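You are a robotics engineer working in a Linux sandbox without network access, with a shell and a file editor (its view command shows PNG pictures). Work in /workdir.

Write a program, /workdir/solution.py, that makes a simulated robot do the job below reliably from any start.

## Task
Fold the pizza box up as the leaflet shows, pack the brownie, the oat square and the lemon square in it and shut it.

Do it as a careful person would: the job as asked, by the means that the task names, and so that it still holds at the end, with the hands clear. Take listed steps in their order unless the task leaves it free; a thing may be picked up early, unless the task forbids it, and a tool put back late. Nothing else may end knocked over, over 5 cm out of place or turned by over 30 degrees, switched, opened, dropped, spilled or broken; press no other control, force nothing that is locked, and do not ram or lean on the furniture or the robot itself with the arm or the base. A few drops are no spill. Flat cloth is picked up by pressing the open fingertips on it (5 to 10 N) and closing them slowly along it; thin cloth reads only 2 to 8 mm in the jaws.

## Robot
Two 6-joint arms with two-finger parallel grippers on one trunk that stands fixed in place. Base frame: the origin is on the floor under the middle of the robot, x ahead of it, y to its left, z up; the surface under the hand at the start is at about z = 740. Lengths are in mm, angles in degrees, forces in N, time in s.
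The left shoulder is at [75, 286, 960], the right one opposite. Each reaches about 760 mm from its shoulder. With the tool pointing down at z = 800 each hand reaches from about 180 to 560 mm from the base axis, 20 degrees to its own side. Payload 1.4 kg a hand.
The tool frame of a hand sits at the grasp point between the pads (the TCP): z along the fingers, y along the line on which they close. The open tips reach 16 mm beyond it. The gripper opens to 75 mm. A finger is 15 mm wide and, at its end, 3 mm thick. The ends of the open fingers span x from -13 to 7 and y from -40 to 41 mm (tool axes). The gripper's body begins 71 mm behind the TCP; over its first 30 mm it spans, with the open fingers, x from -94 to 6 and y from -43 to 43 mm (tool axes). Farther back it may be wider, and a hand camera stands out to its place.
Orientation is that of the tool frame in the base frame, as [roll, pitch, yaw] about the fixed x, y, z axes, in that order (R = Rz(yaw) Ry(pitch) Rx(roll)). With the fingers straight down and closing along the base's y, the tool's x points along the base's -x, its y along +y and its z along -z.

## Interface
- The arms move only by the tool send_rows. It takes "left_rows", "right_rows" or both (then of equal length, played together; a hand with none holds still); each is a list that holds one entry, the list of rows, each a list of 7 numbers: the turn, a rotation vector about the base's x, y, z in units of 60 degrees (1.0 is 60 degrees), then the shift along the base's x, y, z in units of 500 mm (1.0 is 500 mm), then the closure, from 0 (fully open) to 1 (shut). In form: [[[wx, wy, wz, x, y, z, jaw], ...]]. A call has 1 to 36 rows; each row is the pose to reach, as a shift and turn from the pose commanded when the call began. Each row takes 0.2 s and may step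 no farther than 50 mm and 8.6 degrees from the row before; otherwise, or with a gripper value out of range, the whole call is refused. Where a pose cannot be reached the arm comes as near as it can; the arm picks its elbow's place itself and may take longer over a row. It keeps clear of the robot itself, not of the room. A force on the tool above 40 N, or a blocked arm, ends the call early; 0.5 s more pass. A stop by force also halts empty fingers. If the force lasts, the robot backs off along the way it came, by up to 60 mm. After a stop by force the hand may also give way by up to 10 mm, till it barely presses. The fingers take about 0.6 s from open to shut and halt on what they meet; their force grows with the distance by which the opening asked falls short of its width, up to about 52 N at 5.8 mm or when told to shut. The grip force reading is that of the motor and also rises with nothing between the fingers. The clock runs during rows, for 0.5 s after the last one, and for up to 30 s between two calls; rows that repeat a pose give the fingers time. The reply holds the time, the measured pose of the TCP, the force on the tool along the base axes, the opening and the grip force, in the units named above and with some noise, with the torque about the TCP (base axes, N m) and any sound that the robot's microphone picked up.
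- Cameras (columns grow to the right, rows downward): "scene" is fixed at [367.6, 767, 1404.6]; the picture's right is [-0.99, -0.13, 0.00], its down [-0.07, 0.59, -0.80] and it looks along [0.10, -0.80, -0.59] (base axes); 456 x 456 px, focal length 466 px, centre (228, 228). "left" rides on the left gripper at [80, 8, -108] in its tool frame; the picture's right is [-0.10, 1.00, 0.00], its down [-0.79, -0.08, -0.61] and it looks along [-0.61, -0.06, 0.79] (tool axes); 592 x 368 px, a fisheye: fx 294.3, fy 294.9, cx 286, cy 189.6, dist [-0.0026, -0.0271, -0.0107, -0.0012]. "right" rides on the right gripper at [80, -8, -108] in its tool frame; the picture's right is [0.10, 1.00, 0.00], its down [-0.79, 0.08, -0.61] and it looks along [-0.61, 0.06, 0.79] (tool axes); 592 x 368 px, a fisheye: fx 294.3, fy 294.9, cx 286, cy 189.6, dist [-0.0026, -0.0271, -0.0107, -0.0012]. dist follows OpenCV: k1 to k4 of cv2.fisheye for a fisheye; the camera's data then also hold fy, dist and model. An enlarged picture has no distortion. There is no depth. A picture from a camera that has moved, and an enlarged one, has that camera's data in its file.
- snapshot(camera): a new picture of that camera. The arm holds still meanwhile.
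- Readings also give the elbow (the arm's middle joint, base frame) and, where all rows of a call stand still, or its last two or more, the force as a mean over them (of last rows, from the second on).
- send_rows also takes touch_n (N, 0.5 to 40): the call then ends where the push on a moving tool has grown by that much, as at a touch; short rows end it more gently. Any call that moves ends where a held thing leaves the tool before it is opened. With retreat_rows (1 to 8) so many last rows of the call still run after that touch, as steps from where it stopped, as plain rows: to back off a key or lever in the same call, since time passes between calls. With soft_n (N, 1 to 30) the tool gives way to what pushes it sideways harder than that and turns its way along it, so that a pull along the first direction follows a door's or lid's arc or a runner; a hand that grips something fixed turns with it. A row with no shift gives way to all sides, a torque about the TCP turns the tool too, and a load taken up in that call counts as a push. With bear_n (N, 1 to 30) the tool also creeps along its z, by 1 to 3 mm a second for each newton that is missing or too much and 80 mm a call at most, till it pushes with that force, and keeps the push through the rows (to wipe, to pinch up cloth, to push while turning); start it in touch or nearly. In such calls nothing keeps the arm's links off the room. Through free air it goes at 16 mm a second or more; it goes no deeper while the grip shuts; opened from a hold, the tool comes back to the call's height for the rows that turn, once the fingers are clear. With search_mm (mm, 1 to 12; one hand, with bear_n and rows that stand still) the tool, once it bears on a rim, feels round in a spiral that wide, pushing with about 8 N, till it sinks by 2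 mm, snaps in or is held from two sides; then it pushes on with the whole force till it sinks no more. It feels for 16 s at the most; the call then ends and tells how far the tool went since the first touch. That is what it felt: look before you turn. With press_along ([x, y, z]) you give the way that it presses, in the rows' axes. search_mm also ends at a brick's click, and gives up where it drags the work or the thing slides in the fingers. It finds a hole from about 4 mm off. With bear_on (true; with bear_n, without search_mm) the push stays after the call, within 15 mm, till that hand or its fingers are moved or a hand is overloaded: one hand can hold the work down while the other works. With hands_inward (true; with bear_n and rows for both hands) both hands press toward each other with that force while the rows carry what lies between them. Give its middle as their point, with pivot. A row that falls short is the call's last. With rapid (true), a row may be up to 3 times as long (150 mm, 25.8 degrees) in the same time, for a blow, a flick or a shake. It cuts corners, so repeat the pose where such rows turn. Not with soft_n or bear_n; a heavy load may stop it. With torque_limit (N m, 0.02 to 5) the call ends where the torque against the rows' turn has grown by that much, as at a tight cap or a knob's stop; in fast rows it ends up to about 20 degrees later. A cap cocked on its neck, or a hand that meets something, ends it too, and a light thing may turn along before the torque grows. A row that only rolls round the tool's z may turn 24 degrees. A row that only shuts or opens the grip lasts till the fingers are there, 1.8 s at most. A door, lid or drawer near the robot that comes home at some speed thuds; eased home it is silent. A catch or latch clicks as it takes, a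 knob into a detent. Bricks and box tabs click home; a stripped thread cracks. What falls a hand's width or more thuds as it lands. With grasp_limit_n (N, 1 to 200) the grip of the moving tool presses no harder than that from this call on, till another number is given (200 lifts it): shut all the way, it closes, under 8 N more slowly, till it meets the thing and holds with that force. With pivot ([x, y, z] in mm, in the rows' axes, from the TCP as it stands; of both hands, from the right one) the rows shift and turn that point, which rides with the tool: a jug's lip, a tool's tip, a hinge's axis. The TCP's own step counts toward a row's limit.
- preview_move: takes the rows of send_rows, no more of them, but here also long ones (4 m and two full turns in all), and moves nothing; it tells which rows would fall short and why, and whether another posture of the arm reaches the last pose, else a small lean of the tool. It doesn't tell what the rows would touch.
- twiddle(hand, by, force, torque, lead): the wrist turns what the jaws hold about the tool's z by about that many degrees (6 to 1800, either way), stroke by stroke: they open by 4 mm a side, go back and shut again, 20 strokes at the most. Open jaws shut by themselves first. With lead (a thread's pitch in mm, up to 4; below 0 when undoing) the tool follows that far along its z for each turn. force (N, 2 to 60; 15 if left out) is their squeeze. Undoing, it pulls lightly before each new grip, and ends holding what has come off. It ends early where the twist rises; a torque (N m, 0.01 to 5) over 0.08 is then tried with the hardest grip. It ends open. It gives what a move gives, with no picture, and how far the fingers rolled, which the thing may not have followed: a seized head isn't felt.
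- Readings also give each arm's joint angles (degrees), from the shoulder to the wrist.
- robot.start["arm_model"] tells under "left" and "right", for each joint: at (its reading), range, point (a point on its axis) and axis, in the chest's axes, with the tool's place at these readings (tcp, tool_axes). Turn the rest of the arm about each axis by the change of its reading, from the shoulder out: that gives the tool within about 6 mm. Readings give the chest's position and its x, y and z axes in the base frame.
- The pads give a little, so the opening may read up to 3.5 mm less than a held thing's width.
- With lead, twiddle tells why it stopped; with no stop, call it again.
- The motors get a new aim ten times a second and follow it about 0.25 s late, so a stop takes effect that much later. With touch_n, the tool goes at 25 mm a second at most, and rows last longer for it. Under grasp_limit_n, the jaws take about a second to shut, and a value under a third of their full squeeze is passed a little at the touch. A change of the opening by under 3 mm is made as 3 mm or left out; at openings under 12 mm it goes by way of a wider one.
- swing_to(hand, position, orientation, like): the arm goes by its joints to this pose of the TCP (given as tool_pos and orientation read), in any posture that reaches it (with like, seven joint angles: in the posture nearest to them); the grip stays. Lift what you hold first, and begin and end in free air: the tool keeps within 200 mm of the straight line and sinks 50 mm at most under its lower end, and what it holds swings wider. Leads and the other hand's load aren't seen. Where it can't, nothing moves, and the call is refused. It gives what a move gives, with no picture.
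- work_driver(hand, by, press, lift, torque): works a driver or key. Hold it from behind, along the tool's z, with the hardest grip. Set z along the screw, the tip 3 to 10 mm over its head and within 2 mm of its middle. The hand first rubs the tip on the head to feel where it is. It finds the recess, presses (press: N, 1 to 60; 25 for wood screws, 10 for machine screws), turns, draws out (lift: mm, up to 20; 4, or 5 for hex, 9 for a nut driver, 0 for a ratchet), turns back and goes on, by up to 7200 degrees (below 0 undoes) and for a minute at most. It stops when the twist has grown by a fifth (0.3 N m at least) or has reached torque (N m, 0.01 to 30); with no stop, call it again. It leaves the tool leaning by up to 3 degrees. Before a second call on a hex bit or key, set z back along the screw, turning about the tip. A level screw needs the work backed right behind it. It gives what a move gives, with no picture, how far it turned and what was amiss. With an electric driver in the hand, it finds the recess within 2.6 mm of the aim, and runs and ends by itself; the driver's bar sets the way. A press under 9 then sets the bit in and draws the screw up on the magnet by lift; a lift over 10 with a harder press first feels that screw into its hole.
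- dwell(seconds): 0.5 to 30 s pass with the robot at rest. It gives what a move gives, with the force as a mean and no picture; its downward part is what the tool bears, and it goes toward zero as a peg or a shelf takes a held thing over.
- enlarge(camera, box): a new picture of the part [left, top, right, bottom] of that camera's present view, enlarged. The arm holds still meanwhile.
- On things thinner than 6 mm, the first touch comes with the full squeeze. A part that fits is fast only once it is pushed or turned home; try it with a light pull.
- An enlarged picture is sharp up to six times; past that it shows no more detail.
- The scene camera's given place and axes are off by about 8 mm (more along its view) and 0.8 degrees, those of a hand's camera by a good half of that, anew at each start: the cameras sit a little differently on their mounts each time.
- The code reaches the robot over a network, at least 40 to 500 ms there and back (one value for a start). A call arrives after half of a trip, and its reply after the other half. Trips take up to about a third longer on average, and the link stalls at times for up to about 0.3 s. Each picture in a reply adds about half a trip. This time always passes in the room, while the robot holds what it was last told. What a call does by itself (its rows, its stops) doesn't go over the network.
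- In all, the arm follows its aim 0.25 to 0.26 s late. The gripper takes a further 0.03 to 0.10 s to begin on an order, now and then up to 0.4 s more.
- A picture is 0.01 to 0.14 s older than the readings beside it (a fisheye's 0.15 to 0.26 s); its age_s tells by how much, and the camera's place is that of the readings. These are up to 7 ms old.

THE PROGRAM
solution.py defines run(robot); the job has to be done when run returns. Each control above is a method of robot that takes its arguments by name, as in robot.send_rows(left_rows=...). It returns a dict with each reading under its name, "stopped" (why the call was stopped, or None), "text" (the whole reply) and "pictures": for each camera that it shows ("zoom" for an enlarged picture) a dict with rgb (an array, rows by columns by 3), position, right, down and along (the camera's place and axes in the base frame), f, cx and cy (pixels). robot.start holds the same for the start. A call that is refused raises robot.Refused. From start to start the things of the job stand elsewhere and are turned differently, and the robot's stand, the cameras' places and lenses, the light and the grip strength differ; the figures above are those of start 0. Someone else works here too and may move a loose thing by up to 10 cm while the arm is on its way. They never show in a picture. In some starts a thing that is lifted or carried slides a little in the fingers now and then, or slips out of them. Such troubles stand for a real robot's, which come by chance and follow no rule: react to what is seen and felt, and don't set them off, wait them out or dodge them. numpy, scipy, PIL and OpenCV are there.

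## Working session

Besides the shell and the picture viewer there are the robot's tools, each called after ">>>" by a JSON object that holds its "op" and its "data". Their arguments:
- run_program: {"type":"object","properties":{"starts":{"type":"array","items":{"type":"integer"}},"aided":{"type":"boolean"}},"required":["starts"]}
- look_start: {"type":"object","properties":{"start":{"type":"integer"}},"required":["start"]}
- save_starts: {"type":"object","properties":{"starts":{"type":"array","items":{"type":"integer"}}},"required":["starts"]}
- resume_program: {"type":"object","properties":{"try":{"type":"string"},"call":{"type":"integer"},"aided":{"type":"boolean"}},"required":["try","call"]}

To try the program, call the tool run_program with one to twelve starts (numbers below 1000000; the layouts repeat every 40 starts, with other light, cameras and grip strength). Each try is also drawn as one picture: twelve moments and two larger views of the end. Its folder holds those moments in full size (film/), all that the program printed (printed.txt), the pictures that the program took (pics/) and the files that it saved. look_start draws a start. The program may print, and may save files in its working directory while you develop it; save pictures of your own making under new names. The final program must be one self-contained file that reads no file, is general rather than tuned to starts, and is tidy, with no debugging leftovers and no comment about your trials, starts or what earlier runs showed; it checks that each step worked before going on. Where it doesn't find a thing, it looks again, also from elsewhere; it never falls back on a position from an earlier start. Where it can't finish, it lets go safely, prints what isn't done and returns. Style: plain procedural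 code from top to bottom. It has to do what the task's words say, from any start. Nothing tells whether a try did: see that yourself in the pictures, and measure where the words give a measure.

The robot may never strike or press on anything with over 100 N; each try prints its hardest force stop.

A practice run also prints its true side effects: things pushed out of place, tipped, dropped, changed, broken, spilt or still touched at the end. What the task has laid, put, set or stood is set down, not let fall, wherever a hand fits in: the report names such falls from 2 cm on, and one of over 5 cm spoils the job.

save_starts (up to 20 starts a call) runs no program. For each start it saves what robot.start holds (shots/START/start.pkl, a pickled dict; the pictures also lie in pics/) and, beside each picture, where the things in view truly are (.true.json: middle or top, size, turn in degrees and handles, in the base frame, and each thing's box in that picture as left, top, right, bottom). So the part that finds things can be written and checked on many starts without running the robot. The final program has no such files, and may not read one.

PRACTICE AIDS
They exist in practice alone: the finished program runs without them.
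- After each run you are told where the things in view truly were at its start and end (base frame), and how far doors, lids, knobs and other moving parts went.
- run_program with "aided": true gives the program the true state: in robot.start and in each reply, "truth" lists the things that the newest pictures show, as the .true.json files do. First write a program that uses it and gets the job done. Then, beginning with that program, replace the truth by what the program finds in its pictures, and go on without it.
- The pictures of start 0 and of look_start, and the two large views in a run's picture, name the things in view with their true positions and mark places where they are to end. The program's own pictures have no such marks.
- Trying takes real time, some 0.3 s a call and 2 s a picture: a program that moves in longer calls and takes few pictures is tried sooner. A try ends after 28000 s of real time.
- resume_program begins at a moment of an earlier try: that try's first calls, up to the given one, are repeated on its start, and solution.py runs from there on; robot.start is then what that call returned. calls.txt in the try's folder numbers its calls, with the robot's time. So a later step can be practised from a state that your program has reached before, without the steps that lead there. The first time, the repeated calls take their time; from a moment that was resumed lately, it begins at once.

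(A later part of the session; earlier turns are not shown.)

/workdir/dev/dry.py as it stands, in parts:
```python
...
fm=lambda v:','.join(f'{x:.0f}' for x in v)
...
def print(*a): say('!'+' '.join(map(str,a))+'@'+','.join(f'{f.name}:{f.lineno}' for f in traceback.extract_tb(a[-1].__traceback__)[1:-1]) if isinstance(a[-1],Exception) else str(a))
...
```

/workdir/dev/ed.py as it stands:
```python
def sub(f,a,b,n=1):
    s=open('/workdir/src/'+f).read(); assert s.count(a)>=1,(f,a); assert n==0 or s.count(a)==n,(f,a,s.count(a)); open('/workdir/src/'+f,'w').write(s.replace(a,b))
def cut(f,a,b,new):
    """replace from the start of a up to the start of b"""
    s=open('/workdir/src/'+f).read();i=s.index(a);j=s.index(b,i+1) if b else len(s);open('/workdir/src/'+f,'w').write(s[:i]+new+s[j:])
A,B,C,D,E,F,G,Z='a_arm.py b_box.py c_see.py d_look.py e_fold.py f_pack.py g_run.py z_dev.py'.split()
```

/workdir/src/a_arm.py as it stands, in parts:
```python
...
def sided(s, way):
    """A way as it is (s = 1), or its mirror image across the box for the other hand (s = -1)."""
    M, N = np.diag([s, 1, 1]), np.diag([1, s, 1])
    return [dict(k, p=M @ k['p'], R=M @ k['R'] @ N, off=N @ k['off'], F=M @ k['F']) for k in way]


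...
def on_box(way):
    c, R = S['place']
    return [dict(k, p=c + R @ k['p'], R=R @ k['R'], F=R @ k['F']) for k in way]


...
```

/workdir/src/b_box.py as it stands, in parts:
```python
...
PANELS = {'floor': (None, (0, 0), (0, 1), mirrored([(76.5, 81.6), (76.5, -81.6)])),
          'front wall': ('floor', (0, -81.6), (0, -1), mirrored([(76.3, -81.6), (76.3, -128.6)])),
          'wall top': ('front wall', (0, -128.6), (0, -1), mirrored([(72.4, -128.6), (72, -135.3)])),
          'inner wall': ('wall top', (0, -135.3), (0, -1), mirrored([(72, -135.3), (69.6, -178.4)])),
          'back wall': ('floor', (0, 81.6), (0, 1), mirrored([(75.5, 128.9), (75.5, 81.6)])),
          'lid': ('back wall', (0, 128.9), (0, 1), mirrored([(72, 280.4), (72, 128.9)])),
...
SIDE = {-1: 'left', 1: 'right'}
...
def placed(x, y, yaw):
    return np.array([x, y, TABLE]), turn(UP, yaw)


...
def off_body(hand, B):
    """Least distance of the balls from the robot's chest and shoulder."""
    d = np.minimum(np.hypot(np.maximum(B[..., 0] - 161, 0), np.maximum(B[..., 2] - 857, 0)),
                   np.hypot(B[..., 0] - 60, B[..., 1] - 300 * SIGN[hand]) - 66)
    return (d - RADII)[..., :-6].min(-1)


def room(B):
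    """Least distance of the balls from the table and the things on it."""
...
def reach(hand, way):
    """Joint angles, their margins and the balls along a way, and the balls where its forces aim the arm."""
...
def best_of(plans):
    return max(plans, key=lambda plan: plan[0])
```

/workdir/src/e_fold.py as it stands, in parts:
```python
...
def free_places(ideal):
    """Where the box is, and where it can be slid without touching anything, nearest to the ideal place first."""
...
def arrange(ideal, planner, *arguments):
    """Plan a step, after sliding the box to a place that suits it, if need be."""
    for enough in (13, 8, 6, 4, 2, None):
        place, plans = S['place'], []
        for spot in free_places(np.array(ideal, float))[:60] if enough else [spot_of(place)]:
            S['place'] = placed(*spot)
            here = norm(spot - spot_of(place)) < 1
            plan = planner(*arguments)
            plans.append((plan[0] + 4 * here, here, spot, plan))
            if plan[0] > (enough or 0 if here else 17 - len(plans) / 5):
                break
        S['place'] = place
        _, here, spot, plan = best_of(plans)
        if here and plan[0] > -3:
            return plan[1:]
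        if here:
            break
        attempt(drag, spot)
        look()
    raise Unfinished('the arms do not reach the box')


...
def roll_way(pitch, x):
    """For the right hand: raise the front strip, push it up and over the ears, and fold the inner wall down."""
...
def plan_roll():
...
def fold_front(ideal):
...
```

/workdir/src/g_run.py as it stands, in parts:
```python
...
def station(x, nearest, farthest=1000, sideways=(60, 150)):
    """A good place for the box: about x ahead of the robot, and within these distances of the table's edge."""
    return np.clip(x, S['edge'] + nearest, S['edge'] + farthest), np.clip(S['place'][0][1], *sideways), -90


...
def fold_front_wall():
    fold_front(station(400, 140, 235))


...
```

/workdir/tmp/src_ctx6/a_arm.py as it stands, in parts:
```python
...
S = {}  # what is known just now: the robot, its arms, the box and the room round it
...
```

```bash
cd /workdir; (python3 dev/dry.py 0 6 9 13 > tmp/d0.txt &  python3 dev/dry.py 24 27 34 39 > tmp/d1.txt; wait); cat tmp/d0.txt tmp/d1.txt | sed 's/the arms do not reach the box//' | cut -c1-900
```

```text
[0] 409,74,-52 e275 |1 |2 drag>415,74,-90 |3 |4 drag>255,130,-90 |5 drag>390,130,-90 raise:r25/n10 |6 ?pack_cakes.carry_cake:r room-6 apart522 ?pack_cakes.carry_cake:r room-6 apart522 ?pack_cakes.carry_cake:r room-6 apart528 ?pack_cakes.carry_cake:r room-6 apart528 ?pack_cakes.carry_cake:r room-0 apart242 ?pack_cakes.carry_cake:r room-6 apart523 ?pack_cakes.carry_cake:r room-6 apart523 |7 t868 cpu44
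[6] 326,218,-101 e125 |1 |2 drag>360,150,-78 ear(-1, -1):l19/n8 |3 drag>390,180,-78 roll:r30/n36 |4 drag>255,180,-90 |5 drag>365,150,-90 |6 ?pack_cakes.carry_cake:l room-6 apart221 ?pack_cakes.carry_cake:l room-6 apart231 ?pack_cakes.carry_cake:r room-6 apart448 ?pack_cakes.carry_cake:r room-6 apart451 ?pack_cakes.carry_cake:r room-0 apart230 ?pack_cakes.carry_cake:r room-6 apart504 ?pack_cakes.carry_cake:r room-6 apart504 |7 drag>315,135,-78 t914 cpu59
[9] 440,198,-76 e175 |1 |2 |3 |4 drag>255,198,-90 |5 drag>365,150,-90 |6 ?pack_cakes.carry_cake:r room-6 apart410 ?pack_cakes.carry_cake:r room-6 apart413 ?pack_cakes.carry_cake:l room-6 apart154 ?pack_cakes.carry_cake:l room-6 apart166 ?pack_cakes.carry_cake:l room-6 apart107 ?pack_cakes.carry_cake:l room-6 apart123 !Setback: no clear way for the right arm@<lambda>:1619,go_and_see:856 |7 drag>300,120,-90 t868 cpu30
[13] 309,126,-96 e125 |1 drag>360,126,-96 |2 drag>360,111,-90 |3 drag>390,141,-90 roll:r11/n39 |4 drag>255,141,-90 drag>255,126,-90 |5 drag>365,126,-90 |6 ?pack_cakes.carry_cake:l room-6 apart162 ?pack_cakes.carry_cake:l room-6 apart171 ?pack_cakes.carry_cake:r room-6 apart386 ?pack_cakes.carry_cake:r room-6 apart417 ?pack_cakes.carry_cake:r room-0 apart230 ?pack_cakes.carry_cake:r room-15 apart303 ?pack_cakes.carry_cake:r room-15 apart310 |7 drag>315,90,-78 wings:b12/n27 t955 cpu83
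[24] 378,63,-122 e125 |1 |2 |3 plan_roll best -17 of 60 UNFINISHED  t343 cpu48
[27] 269,170,-92 e125 |1 drag>345,195,-92 |2 drag>360,150,-78 ear(-1, -1):l19/n7 |3 drag>390,180,-78 roll:r30/n33 |4 drag>255,180,-90 drag>255,210,-90 |5 drag>365,150,-90 |6 ?pack_cakes.carry_cake:r room-6 apart404 ?pack_cakes.carry_cake:r room-6 apart432 ?pack_cakes.carry_cake:r room-6 apart472 ?pack_cakes.carry_cake:r room-6 apart490 ?pack_cakes.carry_cake:r room-0 apart230 ?pack_cakes.carry_cake:r room-6 apart510 ?pack_cakes.carry_cake:r room-6 apart516 |7 drag>300,105,-78 wings:b17/n6 t933 cpu54
[34] 347,99,-90 e225 |1 |2 |3 drag>400,99,-90 |4 drag>255,130,-90 |5 drag>365,130,-90 |6 ?pack_cakes.carry_cake:r room-6 apart480 ?pack_cakes.carry_cake:r room-6 apart489 ?pack_cakes.carry_cake:r room-6 apart529 ?pack_cakes.carry_cake:r room-6 apart530 ?pack_cakes.carry_cake:r room-0 apart230 ?pack_cakes.carry_cake:r room-6 apart535 ?pack_cakes.carry_cake:r room-6 apart536 |7 t866 cpu30
[39] 373,243,-79 e175 |1 |2 drag>400,150,-90 |3 |4 drag>255,150,-90 drag>255,165,-90 |5 drag>365,150,-90 |6 ?pack_cakes.carry_cake:r room-6 apart382 ?pack_cakes.carry_cake:r room-6 apart409 ?pack_cakes.carry_cake:l room-6 apart241 ?pack_cakes.carry_cake:l room-6 apart256 ?pack_cakes.carry_cake:r room-6 apart452 ?pack_cakes.carry_cake:r room-6 apart452 |7 drag>315,105,-90 t923 cpu29
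```

```bash
cd /workdir; cat > tmp/t_w.py <<'E'
import sys
sys.argv=['x','9-9',sys.argv[1]]
exec(open('/workdir/dev/dry.py').read())
import builtins
S['angles']={n:0 for n in PANELS};S['angles'].update({'left side':82,'right side':82,'front wall':15});S['angles'].update({n:87 for n in PANELS if 'ear' in n})
F=free_places(np.array([400,100,-90.]))
builtins.print(len(F))
for sp in F[:24]:
    S['place']=placed(*sp);o=''
    for s,hand in SIDE.items():
        own=[]
        for pitch,x in product((10,22,35),(10,35)):
            way=on_box(sum([sided(s,way) for way in roll_way(pitch,x)],[]));Q,m,Bt,Ba=reach(hand,way)
            own.append((min(4*m.min(),2*off_body(hand,Ba).min(),2*room(Bt).min()),f'{hand[0]}{pitch},{x} m{m.min():.0f} b{off_body(hand,Ba).min():.0f}@{off_body(hand,Ba).argmin()} r{room(Bt).min():.0f}'))
        o+=' '+max(own)[1]
    builtins.print(fm(sp),f'{plan_roll()[0]:.0f}',o)
E
python3 tmp/t_w.py 24
```

```text
[24] 378,63,-122 e125 t0 cpu0
51
378,63,-122 -17  l10,35 m31 b7@1 r13 r10,10 m16 b3@1 r49
355,130,-102 -99  l10,35 m19 b-20@1 r6 r35,10 m64 b-20@1 r46
355,145,-102 -99  l10,10 m20 b-20@1 r6 r35,10 m58 b-20@1 r46
340,100,-90 -99  l22,10 m20 b-24@1 r18 r35,35 m43 b-24@1 r40
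355,160,-102 -99  l10,10 m18 b-21@14 r6 r35,10 m52 b-20@1 r46
340,85,-90 -99  l22,35 m18 b-24@1 r7 r35,35 m40 b-24@1 r30
340,115,-90 -99  l22,10 m17 b-24@1 r4 r35,35 m47 b-24@1 r46
370,115,-114 -51  l10,35 m24 b-10@1 r2 r10,10 m5 b1@1 r42
340,70,-90 -99  l22,35 m21 b-24@1 r22 r35,35 m36 b-24@1 r25
370,130,-114 -99  l10,35 m22 b-10@1 r3 r10,10 m-2 b1@1 r27
340,55,-90 -99  l35,10 m16 b-24@1 r45 r35,35 m33 b-24@1 r21
340,100,-102 -99  l22,10 m17 b-21@14 r-2 r10,10 m27 b-23@1 r49
340,85,-102 -99  l22,10 m20 b-20@1 r14 r10,10 m33 b-23@1 r49
340,115,-102 -99  l10,10 m22 b-23@1 r18 r10,10 m21 b-23@1 r49
340,40,-90 -99  l35,35 m15 b-24@1 r33 r35,35 m30 b-24@1 r20
340,70,-102 -99  l22,35 m19 b-20@1 r7 r10,10 m36 b-23@1 r49
340,130,-102 -99  l10,10 m20 b-24@1 r9 r10,10 m14 b-23@1 r49
340,55,-102 -99  l35,10 m16 b-20@1 r26 r10,10 m38 b-23@1 r49
340,145,-102 -99  l10,10 m17 b-24@1 r6 r10,10 m8 b-23@1 r40
355,100,-114 -99  l10,35 m23 b-15@1 r2 r10,10 m14 b-13@1 r49
355,85,-114 -99  l10,35 m25 b-15@1 r2 r10,10 m21 b-13@1 r49
355,115,-114 -99  l10,35 m21 b-15@1 r2 r10,10 m7 b-13@1 r44
340,25,-90 -99  l35,35 m17 b-24@1 r46 r35,35 m27 b-24@1 r18
355,70,-114 -99  l22,10 m25 b-15@1 r-5 r10,10 m27 b-13@1 r49
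```

```bash
cd /workdir; python3 - <<'EOF'
exec(open('dev/ed.py').read())
sub(E,'''        _, here, spot, plan = best_of(plans)
        if here and plan[0] > -3:
            return plan[1:]
''','''        _, here, spot, plan = best_of(plans)
        if plan[0] < (enough or 0) - 5 and len(plans) > 1:
            here, spot = False, plans[1][2]
        if here and plan[0] > -3:
            return plan[1:]
''')
sub(G,"fold_front(station(400, 140, 235))","fold_front(station(400, 140, sideways=(100, 150)))")
EOF
(python3 dev/dry.py 1-3 24 37 22 > tmp/d0.txt &  python3 dev/dry.py 1-3 30 35 19 > tmp/d1.txt; wait); cat tmp/d0.txt tmp/d1.txt | sed 's/the arms do not reach the box//' | cut -c1-900
```

```text
[24] 378,63,-122 e125 |1 |2 |3 drag>355,130,-102 drag>400,100,-90 roll:r29/n55 t421 cpu73
[37] 324,88,-127 e125 |1 |2 drag>360,88,-90 |3 drag>400,100,-90 t444 cpu32
[22] 295,7,-78 e125 |1 drag>360,15,-78 |2 ?approach.travel:l room-6 apart130 |3 drag>400,70,-90 t421 cpu33
[30] 335,48,-83 e125 |1 |2 drag>360,60,-90 |3 drag>400,100,-90 t432 cpu39
[35] 308,80,-92 e125 |1 drag>345,80,-92 |2 |3 drag>400,100,-78 t431 cpu33
[19] 318,107,-108 e125 |1 drag>360,122,-108 |2 |3 drag>385,62,-66 roll:r30/n44 t434 cpu54
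```

>>> {"op": "run_program", "data": {"starts": [0,6,9,13,24,27,34,39], "aided": true}}

```text
start 0: the program ran to its end; ended at 817 s after 329 calls; force stops 1, the hardest at 40 N; side effects: none; picture: runs/059_start0/film.png
truly, at the start (base frame, mm): pizza box middle [409.0, 74.0, 741.0], turned -52.0 degrees; brownie middle [450.0, -248.0, 761.0], turned -69.0 degrees; pizza box inside top [411.0, 75.0, 743.0], turned -52.0 degrees; oat square middle [536.0, -222.0, 761.0], turned -79.0 degrees; lemon square middle [622.0, -196.0, 761.0], turned -70.0 degrees; pizza box left front ear middle [263.0, 87.0, 741.0], turned to -0.0 degrees (shut 90.0, open 0.0); pizza box front wall middle [326.0, 9.0, 741.0], turned to -0.0 degrees (shut 90.0, open 0.0); pizza box wall top middle [305.0, -7.0, 741.0], turned to -0.0 degrees (shut 90.0, open 0.0); pizza box inner wall middle [284.0, -24.0, 741.0], turned to -0.0 degrees (shut 90.0, open 0.0); pizza box left side middle [348.0, 153.0, 741.0], turned to -0.0 degrees (shut 90.0, open 0.0); pizza box right front ear middle [386.0, -71.0, 741.0], turned to -0.0 degrees (shut 90.0, open 0.0); pizza box left back ear middle [430.0, 217.0, 741.0], turned to 0.0 degrees (shut 90.0, open 0.0); pizza box right side middle [471.0, -5.0, 741.0], turned to -0.0 degrees (shut 90.0, open 0.0); pizza box back wall middle [492.0, 138.0, 741.0], turned to -0.0 degrees (shut 90.0, open 0.0); serving board middle [536.0, -222.0, 746.0], turned -73.0 degrees; carbon cartridge middle [439.0, 345.0, 790.0], turned -90.0 degrees
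truly, at the end (base frame, mm): pizza box middle [480.0, 120.0, 742.0], turned -98.0 degrees; brownie middle [450.0, -248.0, 761.0], turned -69.0 degrees; pizza box inside top [482.0, 120.0, 743.0], turned -98.0 degrees; oat square middle [536.0, -222.0, 761.0], turned -79.0 degrees; lemon square middle [622.0, -196.0, 761.0], turned -70.0 degrees; pizza box inner wall middle [369.0, 134.0, 808.0], turned to 33.5 degrees (shut 90.0, open 0.0); pizza box left front ear middle [409.0, 190.0, 775.0], turned to 87.5 degrees (shut 90.0, open 0.0); pizza box front wall middle [385.0, 132.0, 760.0], turned to 51.8 degrees (shut 90.0, open 0.0); pizza box right front ear middle [386.0, 70.0, 775.0], turned to 72.8 degrees (shut 90.0, open 0.0); pizza box left side middle [492.0, 206.0, 763.0], turned to 64.5 degrees (shut 90.0, open 0.0); carbon cartridge middle [439.0, 345.0, 790.0], turned -90.0 degrees; pizza box right side middle [469.0, 34.0, 763.0], turned to 64.7 degrees (shut 90.0, open 0.0); pizza box left back ear middle [567.0, 172.0, 774.0], turned to 88.5 degrees (shut 90.0, open 0.0); mineral cartridge middle [523.0, 347.0, 790.0], turned -90.0 degrees; pizza box right back ear middle [552.0, 47.0, 774.0], turned to 85.5 degrees (shut 90.0, open 0.0); pizza box back wall middle [585.0, 106.0, 742.0], turned to -0.0 degrees (shut 90.0, open 0.0)
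truly, parts that move: pizza box left front ear turns from 90 (shut) to 0 (open) degrees: -0 at the start, -9.8 to 166.7 on the way, 87.5 at the end; pizza box front wall turns from 90 (shut) to 0 (open) degrees: -0 at the start, -0.2 to 95 on the way, 51.8 at the end; pizza box wall top turns from 90 (shut) to 0 (open) degrees: -0 at the start, -6.2 to 69 on the way, 8.7 at the end; pizza box inner wall turns from 90 (shut) to 0 (open) degrees: -0 at the start, -0.1 to 113.9 on the way, 33.5 at the end; pizza box left side turns from 90 (shut) to 0 (open) degrees: -0 at the start, -0 to 141.4 on the way, 64.5 at the end; pizza box right front ear turns from 90 (shut) to 0 (open) degrees: -0 at the start, -18.5 to 164.9 on the way, 72.8 at the end; pizza box left back ear turns from 90 (shut) to 0 (open) degrees: 0 at the start, -10 to 168.7 on the way, 88.5 at the end; pizza box right side turns from 90 (shut) to 0 (open) degrees: -0 at the start, -0 to 145.2 on the way, 64.7 at the end

start 6: the program ran to its end; ended at 1901 s after 820 calls; force stops 0; side effects: none; picture: runs/059_start6/film.png
truly, at the start (base frame, mm): pizza box middle [326.0, 218.0, 741.0], turned -101.0 degrees; brownie middle [481.0, -153.0, 761.0], turned 46.0 degrees; pizza box inside top [328.0, 217.0, 743.0], turned -101.0 degrees; oat square middle [420.0, -86.0, 761.0], turned 36.0 degrees; lemon square middle [359.0, -20.0, 761.0], turned 45.0 degrees; pizza box back wall middle [429.0, 198.0, 741.0], turned to -0.0 degrees (shut 90.0, open 0.0); pizza box left side middle [345.0, 316.0, 741.0], turned to -0.0 degrees (shut 90.0, open 0.0); pizza box left back ear middle [448.0, 296.0, 741.0], turned to 0.0 degrees (shut 90.0, open 0.0); pizza box right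 side middle [307.0, 119.0, 741.0], turned to -0.0 degrees (shut 90.0, open 0.0); serving board middle [420.0, -86.0, 746.0], turned 42.0 degrees; pizza box front wall middle [223.0, 237.0, 741.0], turned to -0.0 degrees (shut 90.0, open 0.0); pizza box right back ear middle [410.0, 100.0, 741.0], turned to 0.0 degrees (shut 90.0, open 0.0); mineral cartridge middle [374.0, 445.0, 790.0], turned -90.0 degrees; pizza box left front ear middle [239.0, 336.0, 741.0], turned to -0.0 degrees (shut 90.0, open 0.0); pizza box lid middle [528.0, 179.0, 741.0], turned to 0.0 degrees (shut 90.0, open 0.0); pizza box wall top middle [196.0, 242.0, 741.0], turned to -0.0 degrees (shut 90.0, open 0.0)
truly, at the end (base frame, mm): pizza box middle [299.0, 137.0, 741.0], turned -88.0 degrees; brownie middle [416.0, 45.0, 749.0], turned 111.0 degrees; pizza box inside top [301.0, 137.0, 743.0], turned -88.0 degrees; oat square middle [337.0, 171.0, 752.0], turned 98.0 degrees; lemon square middle [288.0, 136.0, 752.0], turned 95.0 degrees; pizza box lid flap middle [428.0, 142.0, 930.0], turned to 93.4 degrees (shut 90.0, open 0.0); pizza box right lid wing middle [419.0, 57.0, 859.0], turned to 47.0 degrees (shut 90.0, open 0.0); pizza box lid middle [428.0, 142.0, 853.0], turned to 24.5 degrees (shut 90.0, open 0.0); carbon cartridge middle [289.0, 445.0, 790.0], turned -90.0 degrees; pizza box right back ear middle [380.0, 90.0, 766.0], turned to 87.2 degrees (shut 90.0, open 0.0); pizza box left lid wing middle [412.0, 226.0, 859.0], turned to 48.3 degrees (shut 90.0, open 0.0); mineral cartridge middle [374.0, 445.0, 790.0], turned -90.0 degrees; pizza box back wall middle [395.0, 141.0, 760.0], turned to 51.6 degrees (shut 90.0, open 0.0); pizza box right side middle [302.0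, 60.0, 765.0], turned to 88.7 degrees (shut 90.0, open 0.0); serving board middle [420.0, -86.0, 746.0], turned 43.0 degrees; seal ring middle [249.0, 593.0, 762.0], turned -90.0 degrees
truly, parts that move: pizza box back wall turns from 90 (shut) to 0 (open) degrees: -0 at the start, -1.6 to 90.6 on the way, 51.6 at the end; pizza box left side turns from 90 (shut) to 0 (open) degrees: -0 at the start, -0 to 146.3 on the way, 90.7 at the end; pizza box left back ear turns from 90 (shut) to 0 (open) degrees: 0 at the start, -20.6 to 170.6 on the way, 88.4 at the end; pizza box right side turns from 90 (shut) to 0 (open) degrees: -0 at the start, -0 to 149.3 on the way, 88.7 at the end; pizza box front wall turns from 90 (shut) to 0 (open) degrees: -0 at the start, -0.1 to 90.8 on the way, 89.5 at the end; pizza box right back ear turns from 90 (shut) to 0 (open) degrees: 0 at the start, -29.1 to 169.9 on the way, 87.2 at the end; pizza box left front ear turns from 90 (shut) to 0 (open) degrees: -0 at the start, -20.3 to 167.7 on the way, 89.6 at the end; pizza box lid turns from 90 (shut) to 0 (open) degrees: 0 at the start, -0.6 to 51.1 on the way, 24.5 at the end

start 9: the program ran to its end; ended at 945 s after 376 calls; force stops 0; side effects: none; picture: runs/059_start9/film.png
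truly, at the start (base frame, mm): pizza box middle [440.0, 198.0, 741.0], turned -76.0 degrees; brownie middle [303.0, -113.0, 761.0], turned -55.0 degrees; pizza box inside top [442.0, 198.0, 743.0], turned -76.0 degrees; oat square middle [380.0, -67.0, 761.0], turned -65.0 degrees; lemon square middle [457.0, -21.0, 761.0], turned -56.0 degrees; pizza box front wall middle [338.0, 172.0, 741.0], turned to -0.0 degrees (shut 90.0, open 0.0); pizza box wall top middle [312.0, 165.0, 741.0], turned to -0.0 degrees (shut 90.0, open 0.0); pizza box inner wall middle [286.0, 159.0, 741.0], turned to 0.0 degrees (shut 90.0, open 0.0); pizza box left front ear middle [311.0, 268.0, 741.0], turned to -0.0 degrees (shut 90.0, open 0.0); pizza box left side middle [415.0, 295.0, 741.0], turned to -0.0 degrees (shut 90.0, open 0.0); pizza box right front ear middle [360.0, 75.0, 741.0], turned to -0.0 degrees (shut 90.0, open 0.0); serving board middle [380.0, -67.0, 746.0], turned -59.0 degrees; pizza box right side middle [464.0, 101.0, 741.0], turned to -0.0 degrees (shut 90.0, open 0.0); carbon cartridge middle [339.0, 445.0, 790.0], turned -90.0 degrees; pizza box back wall middle [542.0, 223.0, 741.0], turned to -0.0 degrees (shut 90.0, open 0.0); pizza box left back ear middle [517.0, 320.0, 741.0], turned to 0.0 degrees (shut 90.0, open 0.0)
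truly, at the end (base frame, mm): pizza box middle [390.0, 171.0, 741.0], turned -90.0 degrees; brownie middle [303.0, -113.0, 761.0], turned -55.0 degrees; pizza box inside top [392.0, 171.0, 743.0], turned -90.0 degrees; oat square middle [380.0, -67.0, 761.0], turned -65.0 degrees; lemon square middle [457.0, -21.0, 761.0], turned -56.0 degrees; pizza box inner wall middle [271.0, 172.0, 807.0], turned to 6.3 degrees (shut 90.0, open 0.0); pizza box wall top middle [277.0, 172.0, 781.0], turned to 19.6 degrees (shut 90.0, open 0.0); pizza box right front ear middle [306.0, 112.0, 775.0], turned to 78.9 degrees (shut 90.0, open 0.0); pizza box front wall middle [293.0, 171.0, 760.0], turned to 50.5 degrees (shut 90.0, open 0.0); carbon cartridge middle [339.0, 445.0, 790.0], turned -90.0 degrees; pizza box left front ear middle [310.0, 223.0, 770.0], turned to 86.8 degrees (shut 90.0, open 0.0); pizza box right side middle [389.0, 85.0, 763.0], turned to 66.5 degrees (shut 90.0, open 0.0); mineral cartridge middle [424.0, 445.0, 790.0], turned -90.0 degrees; seal ring middle [299.0, 593.0, 762.0], turned -90.0 degrees; pizza box left side middle [390.0, 252.0, 765.0], turned to 79.8 degrees (shut 90.0, open 0.0); pizza box right back ear middle [470.0, 109.0, 774.0], turned to 84.6 degrees (shut 90.0, open 0.0)
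truly, parts that move: pizza box front wall turns from 90 (shut) to 0 (open) degrees: -0 at the start, -0.1 to 94.5 on the way, 50.5 at the end; pizza box wall top turns from 90 (shut) to 0 (open) degrees: -0 at the start, -0.4 to 85.4 on the way, 19.6 at the end; pizza box inner wall turns from 90 (shut) to 0 (open) degrees: 0 at the start, -0.9 to 15.9 on the way, 6.3 at the end; pizza box left front ear turns from 90 (shut) to 0 (open) degrees: -0 at the start, -17.5 to 167.5 on the way, 86.8 at the end; pizza box left side turns from 90 (shut) to 0 (open) degrees: -0 at the start, -0 to 144.9 on the way, 79.8 at the end; pizza box right front ear turns from 90 (shut) to 0 (open) degrees: -0 at the start, -16 to 168 on the way, 78.9 at the end; pizza box right side turns from 90 (shut) to 0 (open) degrees: -0 at the start, -0 to 143.7 on the way, 66.5 at the end; pizza box back wall turns from 90 (shut) to 0 (open) degrees: -0 at the start, -1.7 to 3.8 on the way, 1.7 at the end

start 13: the program ran to its end; ended at 544 s after 236 calls; force stops 4, the hardest at 40 N; side effects: none; picture: runs/059_start13/film.png
truly, at the start (base frame, mm): pizza box middle [309.0, 126.0, 741.0], turned -96.0 degrees; brownie middle [392.0, -90.0, 761.0], turned 91.0 degrees; pizza box inside top [310.0, 126.0, 743.0], turned -96.0 degrees; oat square middle [302.0, -86.0, 761.0], turned 81.0 degrees; lemon square middle [212.0, -82.0, 761.0], turned 90.0 degrees; serving board middle [302.0, -86.0, 746.0], turned 87.0 degrees; pizza box right side middle [299.0, 27.0, 741.0], turned to -0.0 degrees (shut 90.0, open 0.0); pizza box front wall middle [204.0, 137.0, 741.0], turned to -0.0 degrees (shut 90.0, open 0.0); pizza box wall top middle [177.0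, 139.0, 741.0], turned to -0.0 degrees (shut 90.0, open 0.0); pizza box right front ear middle [192.0, 37.0, 741.0], turned to -0.0 degrees (shut 90.0, open 0.0); pizza box right back ear middle [403.0, 16.0, 741.0], turned to 0.0 degrees (shut 90.0, open 0.0); pizza box inner wall middle [151.0, 142.0, 741.0], turned to 0.0 degrees (shut 90.0, open 0.0); pizza box left side middle [319.0, 226.0, 741.0], turned to -0.0 degrees (shut 90.0, open 0.0); pizza box left front ear middle [212.0, 236.0, 741.0], turned to -0.0 degrees (shut 90.0, open 0.0); pizza box back wall middle [413.0, 116.0, 741.0], turned to -0.0 degrees (shut 90.0, open 0.0); pizza box right lid wing middle [507.0, 16.0, 741.0], turned to 0.0 degrees (shut 90.0, open 0.0)
truly, at the end (base frame, mm): pizza box middle [360.0, 151.0, 741.0], turned -98.0 degrees; brownie middle [392.0, -90.0, 761.0], turned 91.0 degrees; pizza box inside top [362.0, 150.0, 743.0], turned -98.0 degrees; oat square middle [302.0, -86.0, 761.0], turned 81.0 degrees; lemon square middle [212.0, -82.0, 761.0], turned 90.0 degrees; pizza box right front ear middle [243.0, 82.0, 764.0], turned to -8.1 degrees (shut 90.0, open 0.0); pizza box left front ear middle [272.0, 219.0, 768.0], turned to 52.9 degrees (shut 90.0, open 0.0); pizza box front wall middle [256.0, 164.0, 742.0], turned to 0.1 degrees (shut 90.0, open 0.0); pizza box wall top middle [229.0, 168.0, 742.0], turned to 0.0 degrees (shut 90.0, open 0.0); pizza box right side middle [350.0, 72.0, 765.0], turned to 82.9 degrees (shut 90.0, open 0.0); pizza box inner wall middle [203.0, 172.0, 742.0], turned to -0.0 degrees (shut 90.0, open 0.0); pizza box left side middle [370.0, 229.0, 765.0], turned to 82.8 degrees (shut 90.0, open 0.0); carbon cartridge middle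 [289.0, 445.0, 790.0], turned -90.0 degrees; mineral cartridge middle [374.0, 445.0, 790.0], turned -90.0 degrees; pizza box right back ear middle [453.0, 54.0, 764.0], turned to -8.2 degrees (shut 90.0, open 0.0); pizza box back wall middle [464.0, 137.0, 741.0], turned to -0.0 degrees (shut 90.0, open 0.0)
truly, parts that move: pizza box right side turns from 90 (shut) to 0 (open) degrees: -0 at the start, -0 to 148.2 on the way, 82.9 at the end; pizza box front wall turns from 90 (shut) to 0 (open) degrees: -0 at the start, -0 to 0.3 on the way, 0.1 at the end; pizza box wall top turns from 90 (shut) to 0 (open) degrees: -0 at the start, -0.2 to -0 on the way, 0 at the end; pizza box right front ear turns from 90 (shut) to 0 (open) degrees: -0 at the start, -26 to 0.2 on the way, -8.1 at the end; pizza box right back ear turns from 90 (shut) to 0 (open) degrees: 0 at the start, -26.3 to 0.2 on the way, -8.2 at the end; pizza box inner wall turns from 90 (shut) to 0 (open) degrees: 0 at the start, 0 to 0 on the way, -0 at the end; pizza box left side turns from 90 (shut) to 0 (open) degrees: -0 at the start, -0 to 146.1 on the way, 82.8 at the end; pizza box left front ear turns from 90 (shut) to 0 (open) degrees: -0 at the start, -19.8 to 92.9 on the way, 52.9 at the end

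start 24: the program ran to its end; ended at 1398 s after 560 calls; force stops 4, the hardest at 43 N; side effects: none; picture: runs/059_start24/film.png
truly, at the start (base frame, mm): pizza box middle [378.0, 63.0, 741.0], turned -122.0 degrees; brownie middle [414.0, -251.0, 761.0], turned 76.0 degrees; pizza box inside top [380.0, 62.0, 743.0], turned -122.0 degrees; oat square middle [329.0, -223.0, 761.0], turned 66.0 degrees; lemon square middle [243.0, -195.0, 761.0], turned 75.0 degrees; pizza box right front ear middle [234.0, 36.0, 741.0], turned to -0.0 degrees (shut 90.0, open 0.0); pizza box front wall middle [289.0, 120.0, 741.0], turned to -0.0 degrees (shut 90.0, open 0.0); pizza box wall top middle [266.0, 134.0, 741.0], turned to -0.0 degrees (shut 90.0, open 0.0); pizza box inner wall middle [244.0, 148.0, 741.0], turned to 0.0 degrees (shut 90.0, open 0.0); pizza box right side middle [324.0, -21.0, 741.0], turned to -0.0 degrees (shut 90.0, open 0.0); serving board middle [329.0, -223.0, 746.0], turned 72.0 degrees; pizza box left front ear middle [341.0, 205.0, 741.0], turned to -0.0 degrees (shut 90.0, open 0.0); pizza box right back ear middle [413.0, -77.0, 741.0], turned to 0.0 degrees (shut 90.0, open 0.0); carbon cartridge middle [289.0, 295.0, 790.0], turned -90.0 degrees; pizza box left side middle [432.0, 148.0, 741.0], turned to -0.0 degrees (shut 90.0, open 0.0); pizza box back wall middle [467.0, 7.0, 741.0], turned to -0.0 degrees (shut 90.0, open 0.0)
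truly, at the end (base frame, mm): pizza box middle [257.0, 105.0, 742.0], turned -97.0 degrees; brownie middle [414.0, -251.0, 761.0], turned 76.0 degrees; pizza box inside top [259.0, 104.0, 743.0], turned -97.0 degrees; oat square middle [329.0, -223.0, 761.0], turned 66.0 degrees; lemon square middle [243.0, -195.0, 761.0], turned 75.0 degrees; pizza box right back ear middle [330.0, 45.0, 765.0], turned to 88.0 degrees (shut 90.0, open 0.0); pizza box right side middle [248.0, 28.0, 765.0], turned to 89.0 degrees (shut 90.0, open 0.0); pizza box right lid wing middle [453.0, -9.0, 742.0], turned to 0.3 degrees (shut 90.0, open 0.0); pizza box back wall middle [362.0, 92.0, 742.0], turned to -0.0 degrees (shut 90.0, open 0.0); pizza box lid middle [461.0, 80.0, 741.0], turned to 0.0 degrees (shut 90.0, open 0.0); pizza box left back ear middle [342.0, 145.0, 765.0], turned to 86.4 degrees (shut 90.0, open 0.0); serving board middle [329.0, -223.0, 746.0], turned 72.0 degrees; pizza box right front ear middle [174.0, 67.0, 766.0], turned to 89.6 degrees (shut 90.0, open 0.0); pizza box lid flap middle [535.0, 71.0, 760.0], turned to 94.5 degrees (shut 90.0, open 0.0); pizza box wall top middle [179.0, 114.0, 789.0], turned to 87.0 degrees (shut 90.0, open 0.0); pizza box inner wall middle [183.0, 114.0, 766.0], turned to 92.1 degrees (shut 90.0, open 0.0)
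truly, parts that move: pizza box right front ear turns from 90 (shut) to 0 (open) degrees: -0 at the start, -19.8 to 165.5 on the way, 89.6 at the end; pizza box front wall turns from 90 (shut) to 0 (open) degrees: -0 at the start, -0 to 92.6 on the way, 89.4 at the end; pizza box wall top turns from 90 (shut) to 0 (open) degrees: -0 at the start, -0.1 to 88.9 on the way, 87 at the end; pizza box inner wall turns from 90 (shut) to 0 (open) degrees: 0 at the start, 0 to 110.5 on the way, 92.1 at the end; pizza box right side turns from 90 (shut) to 0 (open) degrees: -0 at the start, -0 to 145.9 on the way, 89 at the end; pizza box left front ear turns from 90 (shut) to 0 (open) degrees: -0 at the start, -18.9 to 167.2 on the way, 89.6 at the end; pizza box right back ear turns from 90 (shut) to 0 (open) degrees: 0 at the start, -20 to 168.7 on the way, 88 at the end; pizza box left side turns from 90 (shut) to 0 (open) degrees: -0 at the start, -0 to 145.5 on the way, 89.9 at the end

start 27: the program ran to its end; ended at 975 s after 334 calls; force stops 3, the hardest at 40 N; side effects: none; picture: runs/059_start27/film.png
truly, at the start (base frame, mm): pizza box middle [269.0, 170.0, 741.0], turned -92.0 degrees; brownie middle [481.0, -10.0, 761.0], turned 165.0 degrees; pizza box inside top [271.0, 170.0, 743.0], turned -92.0 degrees; oat square middle [451.0, -95.0, 761.0], turned 155.0 degrees; lemon square middle [421.0, -180.0, 761.0], turned 164.0 degrees; pizza box right side middle [267.0, 70.0, 741.0], turned to -0.0 degrees (shut 90.0, open 0.0); serving board middle [451.0, -95.0, 746.0], turned 161.0 degrees; pizza box right front ear middle [159.0, 73.0, 741.0], turned to -0.0 degrees (shut 90.0, open 0.0); pizza box front wall middle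 [164.0, 173.0, 741.0], turned to -0.0 degrees (shut 90.0, open 0.0); pizza box right back ear middle [371.0, 67.0, 741.0], turned to 0.0 degrees (shut 90.0, open 0.0); pizza box back wall middle [375.0, 167.0, 741.0], turned to -0.0 degrees (shut 90.0, open 0.0); pizza box left side middle [272.0, 270.0, 741.0], turned to -0.0 degrees (shut 90.0, open 0.0); pizza box left front ear middle [165.0, 273.0, 741.0], turned to -0.0 degrees (shut 90.0, open 0.0); pizza box left back ear middle [377.0, 267.0, 741.0], turned to 0.0 degrees (shut 90.0, open 0.0); pizza box right lid wing middle [475.0, 74.0, 741.0], turned to 0.0 degrees (shut 90.0, open 0.0); pizza box lid middle [475.0, 164.0, 741.0], turned to 0.0 degrees (shut 90.0, open 0.0)
truly, at the end (base frame, mm): pizza box middle [372.0, 161.0, 741.0], turned -71.0 degrees; brownie middle [481.0, -10.0, 761.0], turned 165.0 degrees; pizza box inside top [374.0, 162.0, 743.0], turned -71.0 degrees; oat square middle [451.0, -95.0, 761.0], turned 155.0 degrees; lemon square middle [421.0, -180.0, 761.0], turned 164.0 degrees; pizza box left back ear middle [430.0, 237.0, 768.0], turned to 87.3 degrees (shut 90.0, open 0.0); pizza box left side middle [347.0, 236.0, 765.0], turned to 83.5 degrees (shut 90.0, open 0.0); pizza box inner wall middle [284.0, 130.0, 798.0], turned to 61.8 degrees (shut 90.0, open 0.0); pizza box right back ear middle [464.0, 137.0, 768.0], turned to 89.2 degrees (shut 90.0, open 0.0); pizza box right side middle [398.0, 86.0, 765.0], turned to 83.7 degrees (shut 90.0, open 0.0); pizza box left front ear middle [280.0, 182.0, 768.0], turned to 86.1 degrees (shut 90.0, open 0.0); pizza box wall top middle [266.0, 124.0, 781.0], turned to 32.5 degrees (shut 90.0, open 0.0); pizza box back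 wall middle [472.0, 195.0, 742.0], turned to 0.1 degrees (shut 90.0, open 0.0); pizza box right front ear middle [313.0, 88.0, 768.0], turned to 86.3 degrees (shut 90.0, open 0.0); pizza box front wall middle [281.0, 129.0, 760.0], turned to 50.0 degrees (shut 90.0, open 0.0); blue tray middle [314.0, -438.0, 755.0], turned -90.0 degrees
truly, parts that move: pizza box right side turns from 90 (shut) to 0 (open) degrees: -0 at the start, -0 to 147.3 on the way, 83.7 at the end; pizza box right front ear turns from 90 (shut) to 0 (open) degrees: -0 at the start, -23.4 to 167.2 on the way, 86.3 at the end; pizza box front wall turns from 90 (shut) to 0 (open) degrees: -0 at the start, -0.2 to 91.1 on the way, 50 at the end; pizza box right back ear turns from 90 (shut) to 0 (open) degrees: 0 at the start, -23.6 to 170.1 on the way, 89.2 at the end; pizza box back wall turns from 90 (shut) to 0 (open) degrees: -0 at the start, -1.8 to 0.2 on the way, 0.1 at the end; pizza box left side turns from 90 (shut) to 0 (open) degrees: -0 at the start, -0 to 147.3 on the way, 83.5 at the end; pizza box left front ear turns from 90 (shut) to 0 (open) degrees: -0 at the start, -23 to 165.9 on the way, 86.1 at the end; pizza box left back ear turns from 90 (shut) to 0 (open) degrees: 0 at the start, -23.3 to 167.7 on the way, 87.3 at the end

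start 34: the program ran to its end; ended at 560 s after 225 calls; force stops 2, the hardest at 40 N; side effects: none; picture: runs/059_start34/film.png
truly, at the start (base frame, mm): pizza box middle [347.0, 99.0, 741.0], turned -90.0 degrees; brownie middle [446.0, -125.0, 761.0], turned 171.0 degrees; pizza box inside top [348.0, 99.0, 743.0], turned -90.0 degrees; oat square middle [426.0, -213.0, 761.0], turned 161.0 degrees; lemon square middle [407.0, -301.0, 761.0], turned 170.0 degrees; pizza box right front ear middle [239.0, -1.0, 741.0], turned to -0.0 degrees (shut 90.0, open 0.0); pizza box front wall middle [241.0, 99.0, 741.0], turned to -0.0 degrees (shut 90.0, open 0.0); pizza box wall top middle [215.0, 99.0, 741.0], turned to -0.0 degrees (shut 90.0, open 0.0); pizza box right side middle [347.0, -2.0, 741.0], turned to 0.0 degrees (shut 90.0, open 0.0); pizza box inner wall middle [188.0, 99.0, 741.0], turned to -0.0 degrees (shut 90.0, open 0.0); pizza box left front ear middle [239.0, 199.0, 741.0], turned to -0.0 degrees (shut 90.0, open 0.0); pizza box left side middle [347.0, 199.0, 741.0], turned to 0.0 degrees (shut 90.0, open 0.0); pizza box right back ear middle [451.0, -1.0, 741.0], turned to 0.0 degrees (shut 90.0, open 0.0); pizza box back wall middle [452.0, 99.0, 741.0], turned to -0.0 degrees (shut 90.0, open 0.0); serving board middle [426.0, -213.0, 746.0], turned 167.0 degrees; pizza box left back ear middle [451.0, 199.0, 741.0], turned to 0.0 degrees (shut 90.0, open 0.0)
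truly, at the end (base frame, mm): pizza box middle [375.0, 67.0, 742.0], turned -82.0 degrees; brownie middle [446.0, -125.0, 761.0], turned 171.0 degrees; pizza box inside top [377.0, 68.0, 743.0], turned -82.0 degrees; oat square middle [426.0, -213.0, 761.0], turned 161.0 degrees; lemon square middle [407.0, -301.0, 761.0], turned 170.0 degrees; pizza box right side middle [386.0, -12.0, 765.0], turned to 81.9 degrees (shut 90.0, open 0.0); pizza box right front ear middle [288.0, -2.0, 768.0], turned to 53.7 degrees (shut 90.0, open 0.0); pizza box left front ear middle [288.0, 108.0, 770.0], turned to 86.0 degrees (shut 90.0, open 0.0); pizza box left side middle [364.0, 147.0, 765.0], turned to 79.3 degrees (shut 90.0, open 0.0); pizza box right back ear middle [490.0, 1.0, 764.0], turned to -3.8 degrees (shut 90.0, open 0.0); pizza box front wall middle [271.0, 53.0, 742.0], turned to -0.0 degrees (shut 90.0, open 0.0); pizza box wall top middle [244.0, 49.0, 742.0], turned to 0.0 degrees (shut 90.0, open 0.0); pizza box back wall middle [479.0, 82.0, 742.0], turned to -0.0 degrees (shut 90.0, open 0.0); pizza box inner wall middle [218.0, 45.0, 741.0], turned to -0.0 degrees (shut 90.0, open 0.0); pizza box left back ear middle [467.0, 164.0, 764.0], turned to -5.8 degrees (shut 90.0, open 0.0); pizza box lid middle [578.0, 96.0, 741.0], turned to 0.0 degrees (shut 90.0, open 0.0)
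truly, parts that move: pizza box right front ear turns from 90 (shut) to 0 (open) degrees: -0 at the start, -16.4 to 97.4 on the way, 53.7 at the end; pizza box front wall turns from 90 (shut) to 0 (open) degrees: -0 at the start, -0 to 0.3 on the way, -0 at the end; pizza box wall top turns from 90 (shut) to 0 (open) degrees: -0 at the start, -0.1 to -0 on the way, 0 at the end; pizza box right side turns from 90 (shut) to 0 (open) degrees: 0 at the start, 0 to 144.6 on the way, 81.9 at the end; pizza box inner wall turns from 90 (shut) to 0 (open) degrees: -0 at the start, -0 to -0 on the way, -0 at the end; pizza box left front ear turns from 90 (shut) to 0 (open) degrees: -0 at the start, -20.3 to 166.2 on the way, 86 at the end; pizza box left side turns from 90 (shut) to 0 (open) degrees: 0 at the start, 0 to 146.4 on the way, 79.3 at the end; pizza box right back ear turns from 90 (shut) to 0 (open) degrees: 0 at the start, -16.6 to 0.4 on the way, -3.8 at the end

start 39: the program ran to its end; ended at 682 s after 274 calls; force stops 0; side effects: none; picture: runs/059_start39/film.png
truly, at the start (base frame, mm): pizza box middle [373.0, 243.0, 741.0], turned -79.0 degrees; brownie middle [371.0, -44.0, 761.0], turned -87.0 degrees; pizza box inside top [375.0, 243.0, 743.0], turned -79.0 degrees; oat square middle [461.0, -45.0, 761.0], turned -97.0 degrees; lemon square middle [551.0, -46.0, 761.0], turned -88.0 degrees; blue tray middle [364.0, -438.0, 755.0], turned -90.0 degrees; pizza box front wall middle [270.0, 223.0, 741.0], turned to -0.0 degrees (shut 90.0, open 0.0); pizza box right side middle [392.0, 145.0, 741.0], turned to -0.0 degrees (shut 90.0, open 0.0); pizza box right front ear middle [287.0, 124.0, 741.0], turned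 to -0.0 degrees (shut 90.0, open 0.0); pizza box wall top middle [244.0, 218.0, 741.0], turned to -0.0 degrees (shut 90.0, open 0.0); pizza box inner wall middle [218.0, 213.0, 741.0], turned to 0.0 degrees (shut 90.0, open 0.0); pizza box left side middle [354.0, 341.0, 741.0], turned to -0.0 degrees (shut 90.0, open 0.0); soap dispenser middle [494.0, -615.0, 789.0], turned -90.0 degrees; pizza box left front ear middle [249.0, 321.0, 741.0], turned to -0.0 degrees (shut 90.0, open 0.0); pizza box back wall middle [477.0, 263.0, 741.0], turned to -0.0 degrees (shut 90.0, open 0.0); pizza box right back ear middle [495.0, 165.0, 741.0], turned to 0.0 degrees (shut 90.0, open 0.0)
truly, at the end (base frame, mm): pizza box middle [403.0, 136.0, 742.0], turned -84.0 degrees; brownie middle [371.0, -44.0, 761.0], turned -87.0 degrees; pizza box inside top [405.0, 136.0, 743.0], turned -84.0 degrees; oat square middle [461.0, -45.0, 761.0], turned -97.0 degrees; lemon square middle [551.0, -46.0, 761.0], turned -88.0 degrees; pizza box right side middle [411.0, 54.0, 765.0], turned to 76.3 degrees (shut 90.0, open 0.0); pizza box right front ear middle [315.0, 69.0, 770.0], turned to 58.0 degrees (shut 90.0, open 0.0); pizza box left front ear middle [319.0, 180.0, 770.0], turned to 89.0 degrees (shut 90.0, open 0.0); pizza box right back ear middle [515.0, 65.0, 764.0], turned to 0.3 degrees (shut 90.0, open 0.0); pizza box front wall middle [298.0, 125.0, 742.0], turned to 0.1 degrees (shut 90.0, open 0.0); pizza box wall top middle [271.0, 123.0, 742.0], turned to 0.6 degrees (shut 90.0, open 0.0); pizza box left side middle [395.0, 216.0, 765.0], turned to 80.1 degrees (shut 90.0, open 0.0); serving board middle [461.0, -45.0, 746.0], turned -91.0 degrees; pizza box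 inner wall middle [245.0, 120.0, 742.0], turned to -0.0 degrees (shut 90.0, open 0.0); pizza box back wall middle [508.0, 147.0, 742.0], turned to -0.0 degrees (shut 90.0, open 0.0); pizza box left back ear middle [499.0, 229.0, 764.0], turned to -4.9 degrees (shut 90.0, open 0.0)
truly, parts that move: pizza box front wall turns from 90 (shut) to 0 (open) degrees: -0 at the start, -0.1 to 0.5 on the way, 0.1 at the end; pizza box right side turns from 90 (shut) to 0 (open) degrees: -0 at the start, -0 to 139.2 on the way, 76.3 at the end; pizza box right front ear turns from 90 (shut) to 0 (open) degrees: -0 at the start, -8.6 to 100.5 on the way, 58 at the end; pizza box wall top turns from 90 (shut) to 0 (open) degrees: -0 at the start, -0.1 to 0.7 on the way, 0.6 at the end; pizza box inner wall turns from 90 (shut) to 0 (open) degrees: 0 at the start, 0 to 0 on the way, -0 at the end; pizza box left side turns from 90 (shut) to 0 (open) degrees: -0 at the start, -0 to 145.4 on the way, 80.1 at the end; pizza box left front ear turns from 90 (shut) to 0 (open) degrees: -0 at the start, -18.3 to 168.4 on the way, 89 at the end; pizza box back wall turns from 90 (shut) to 0 (open) degrees: -0 at the start, -0 to 0.3 on the way, -0 at the end
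```

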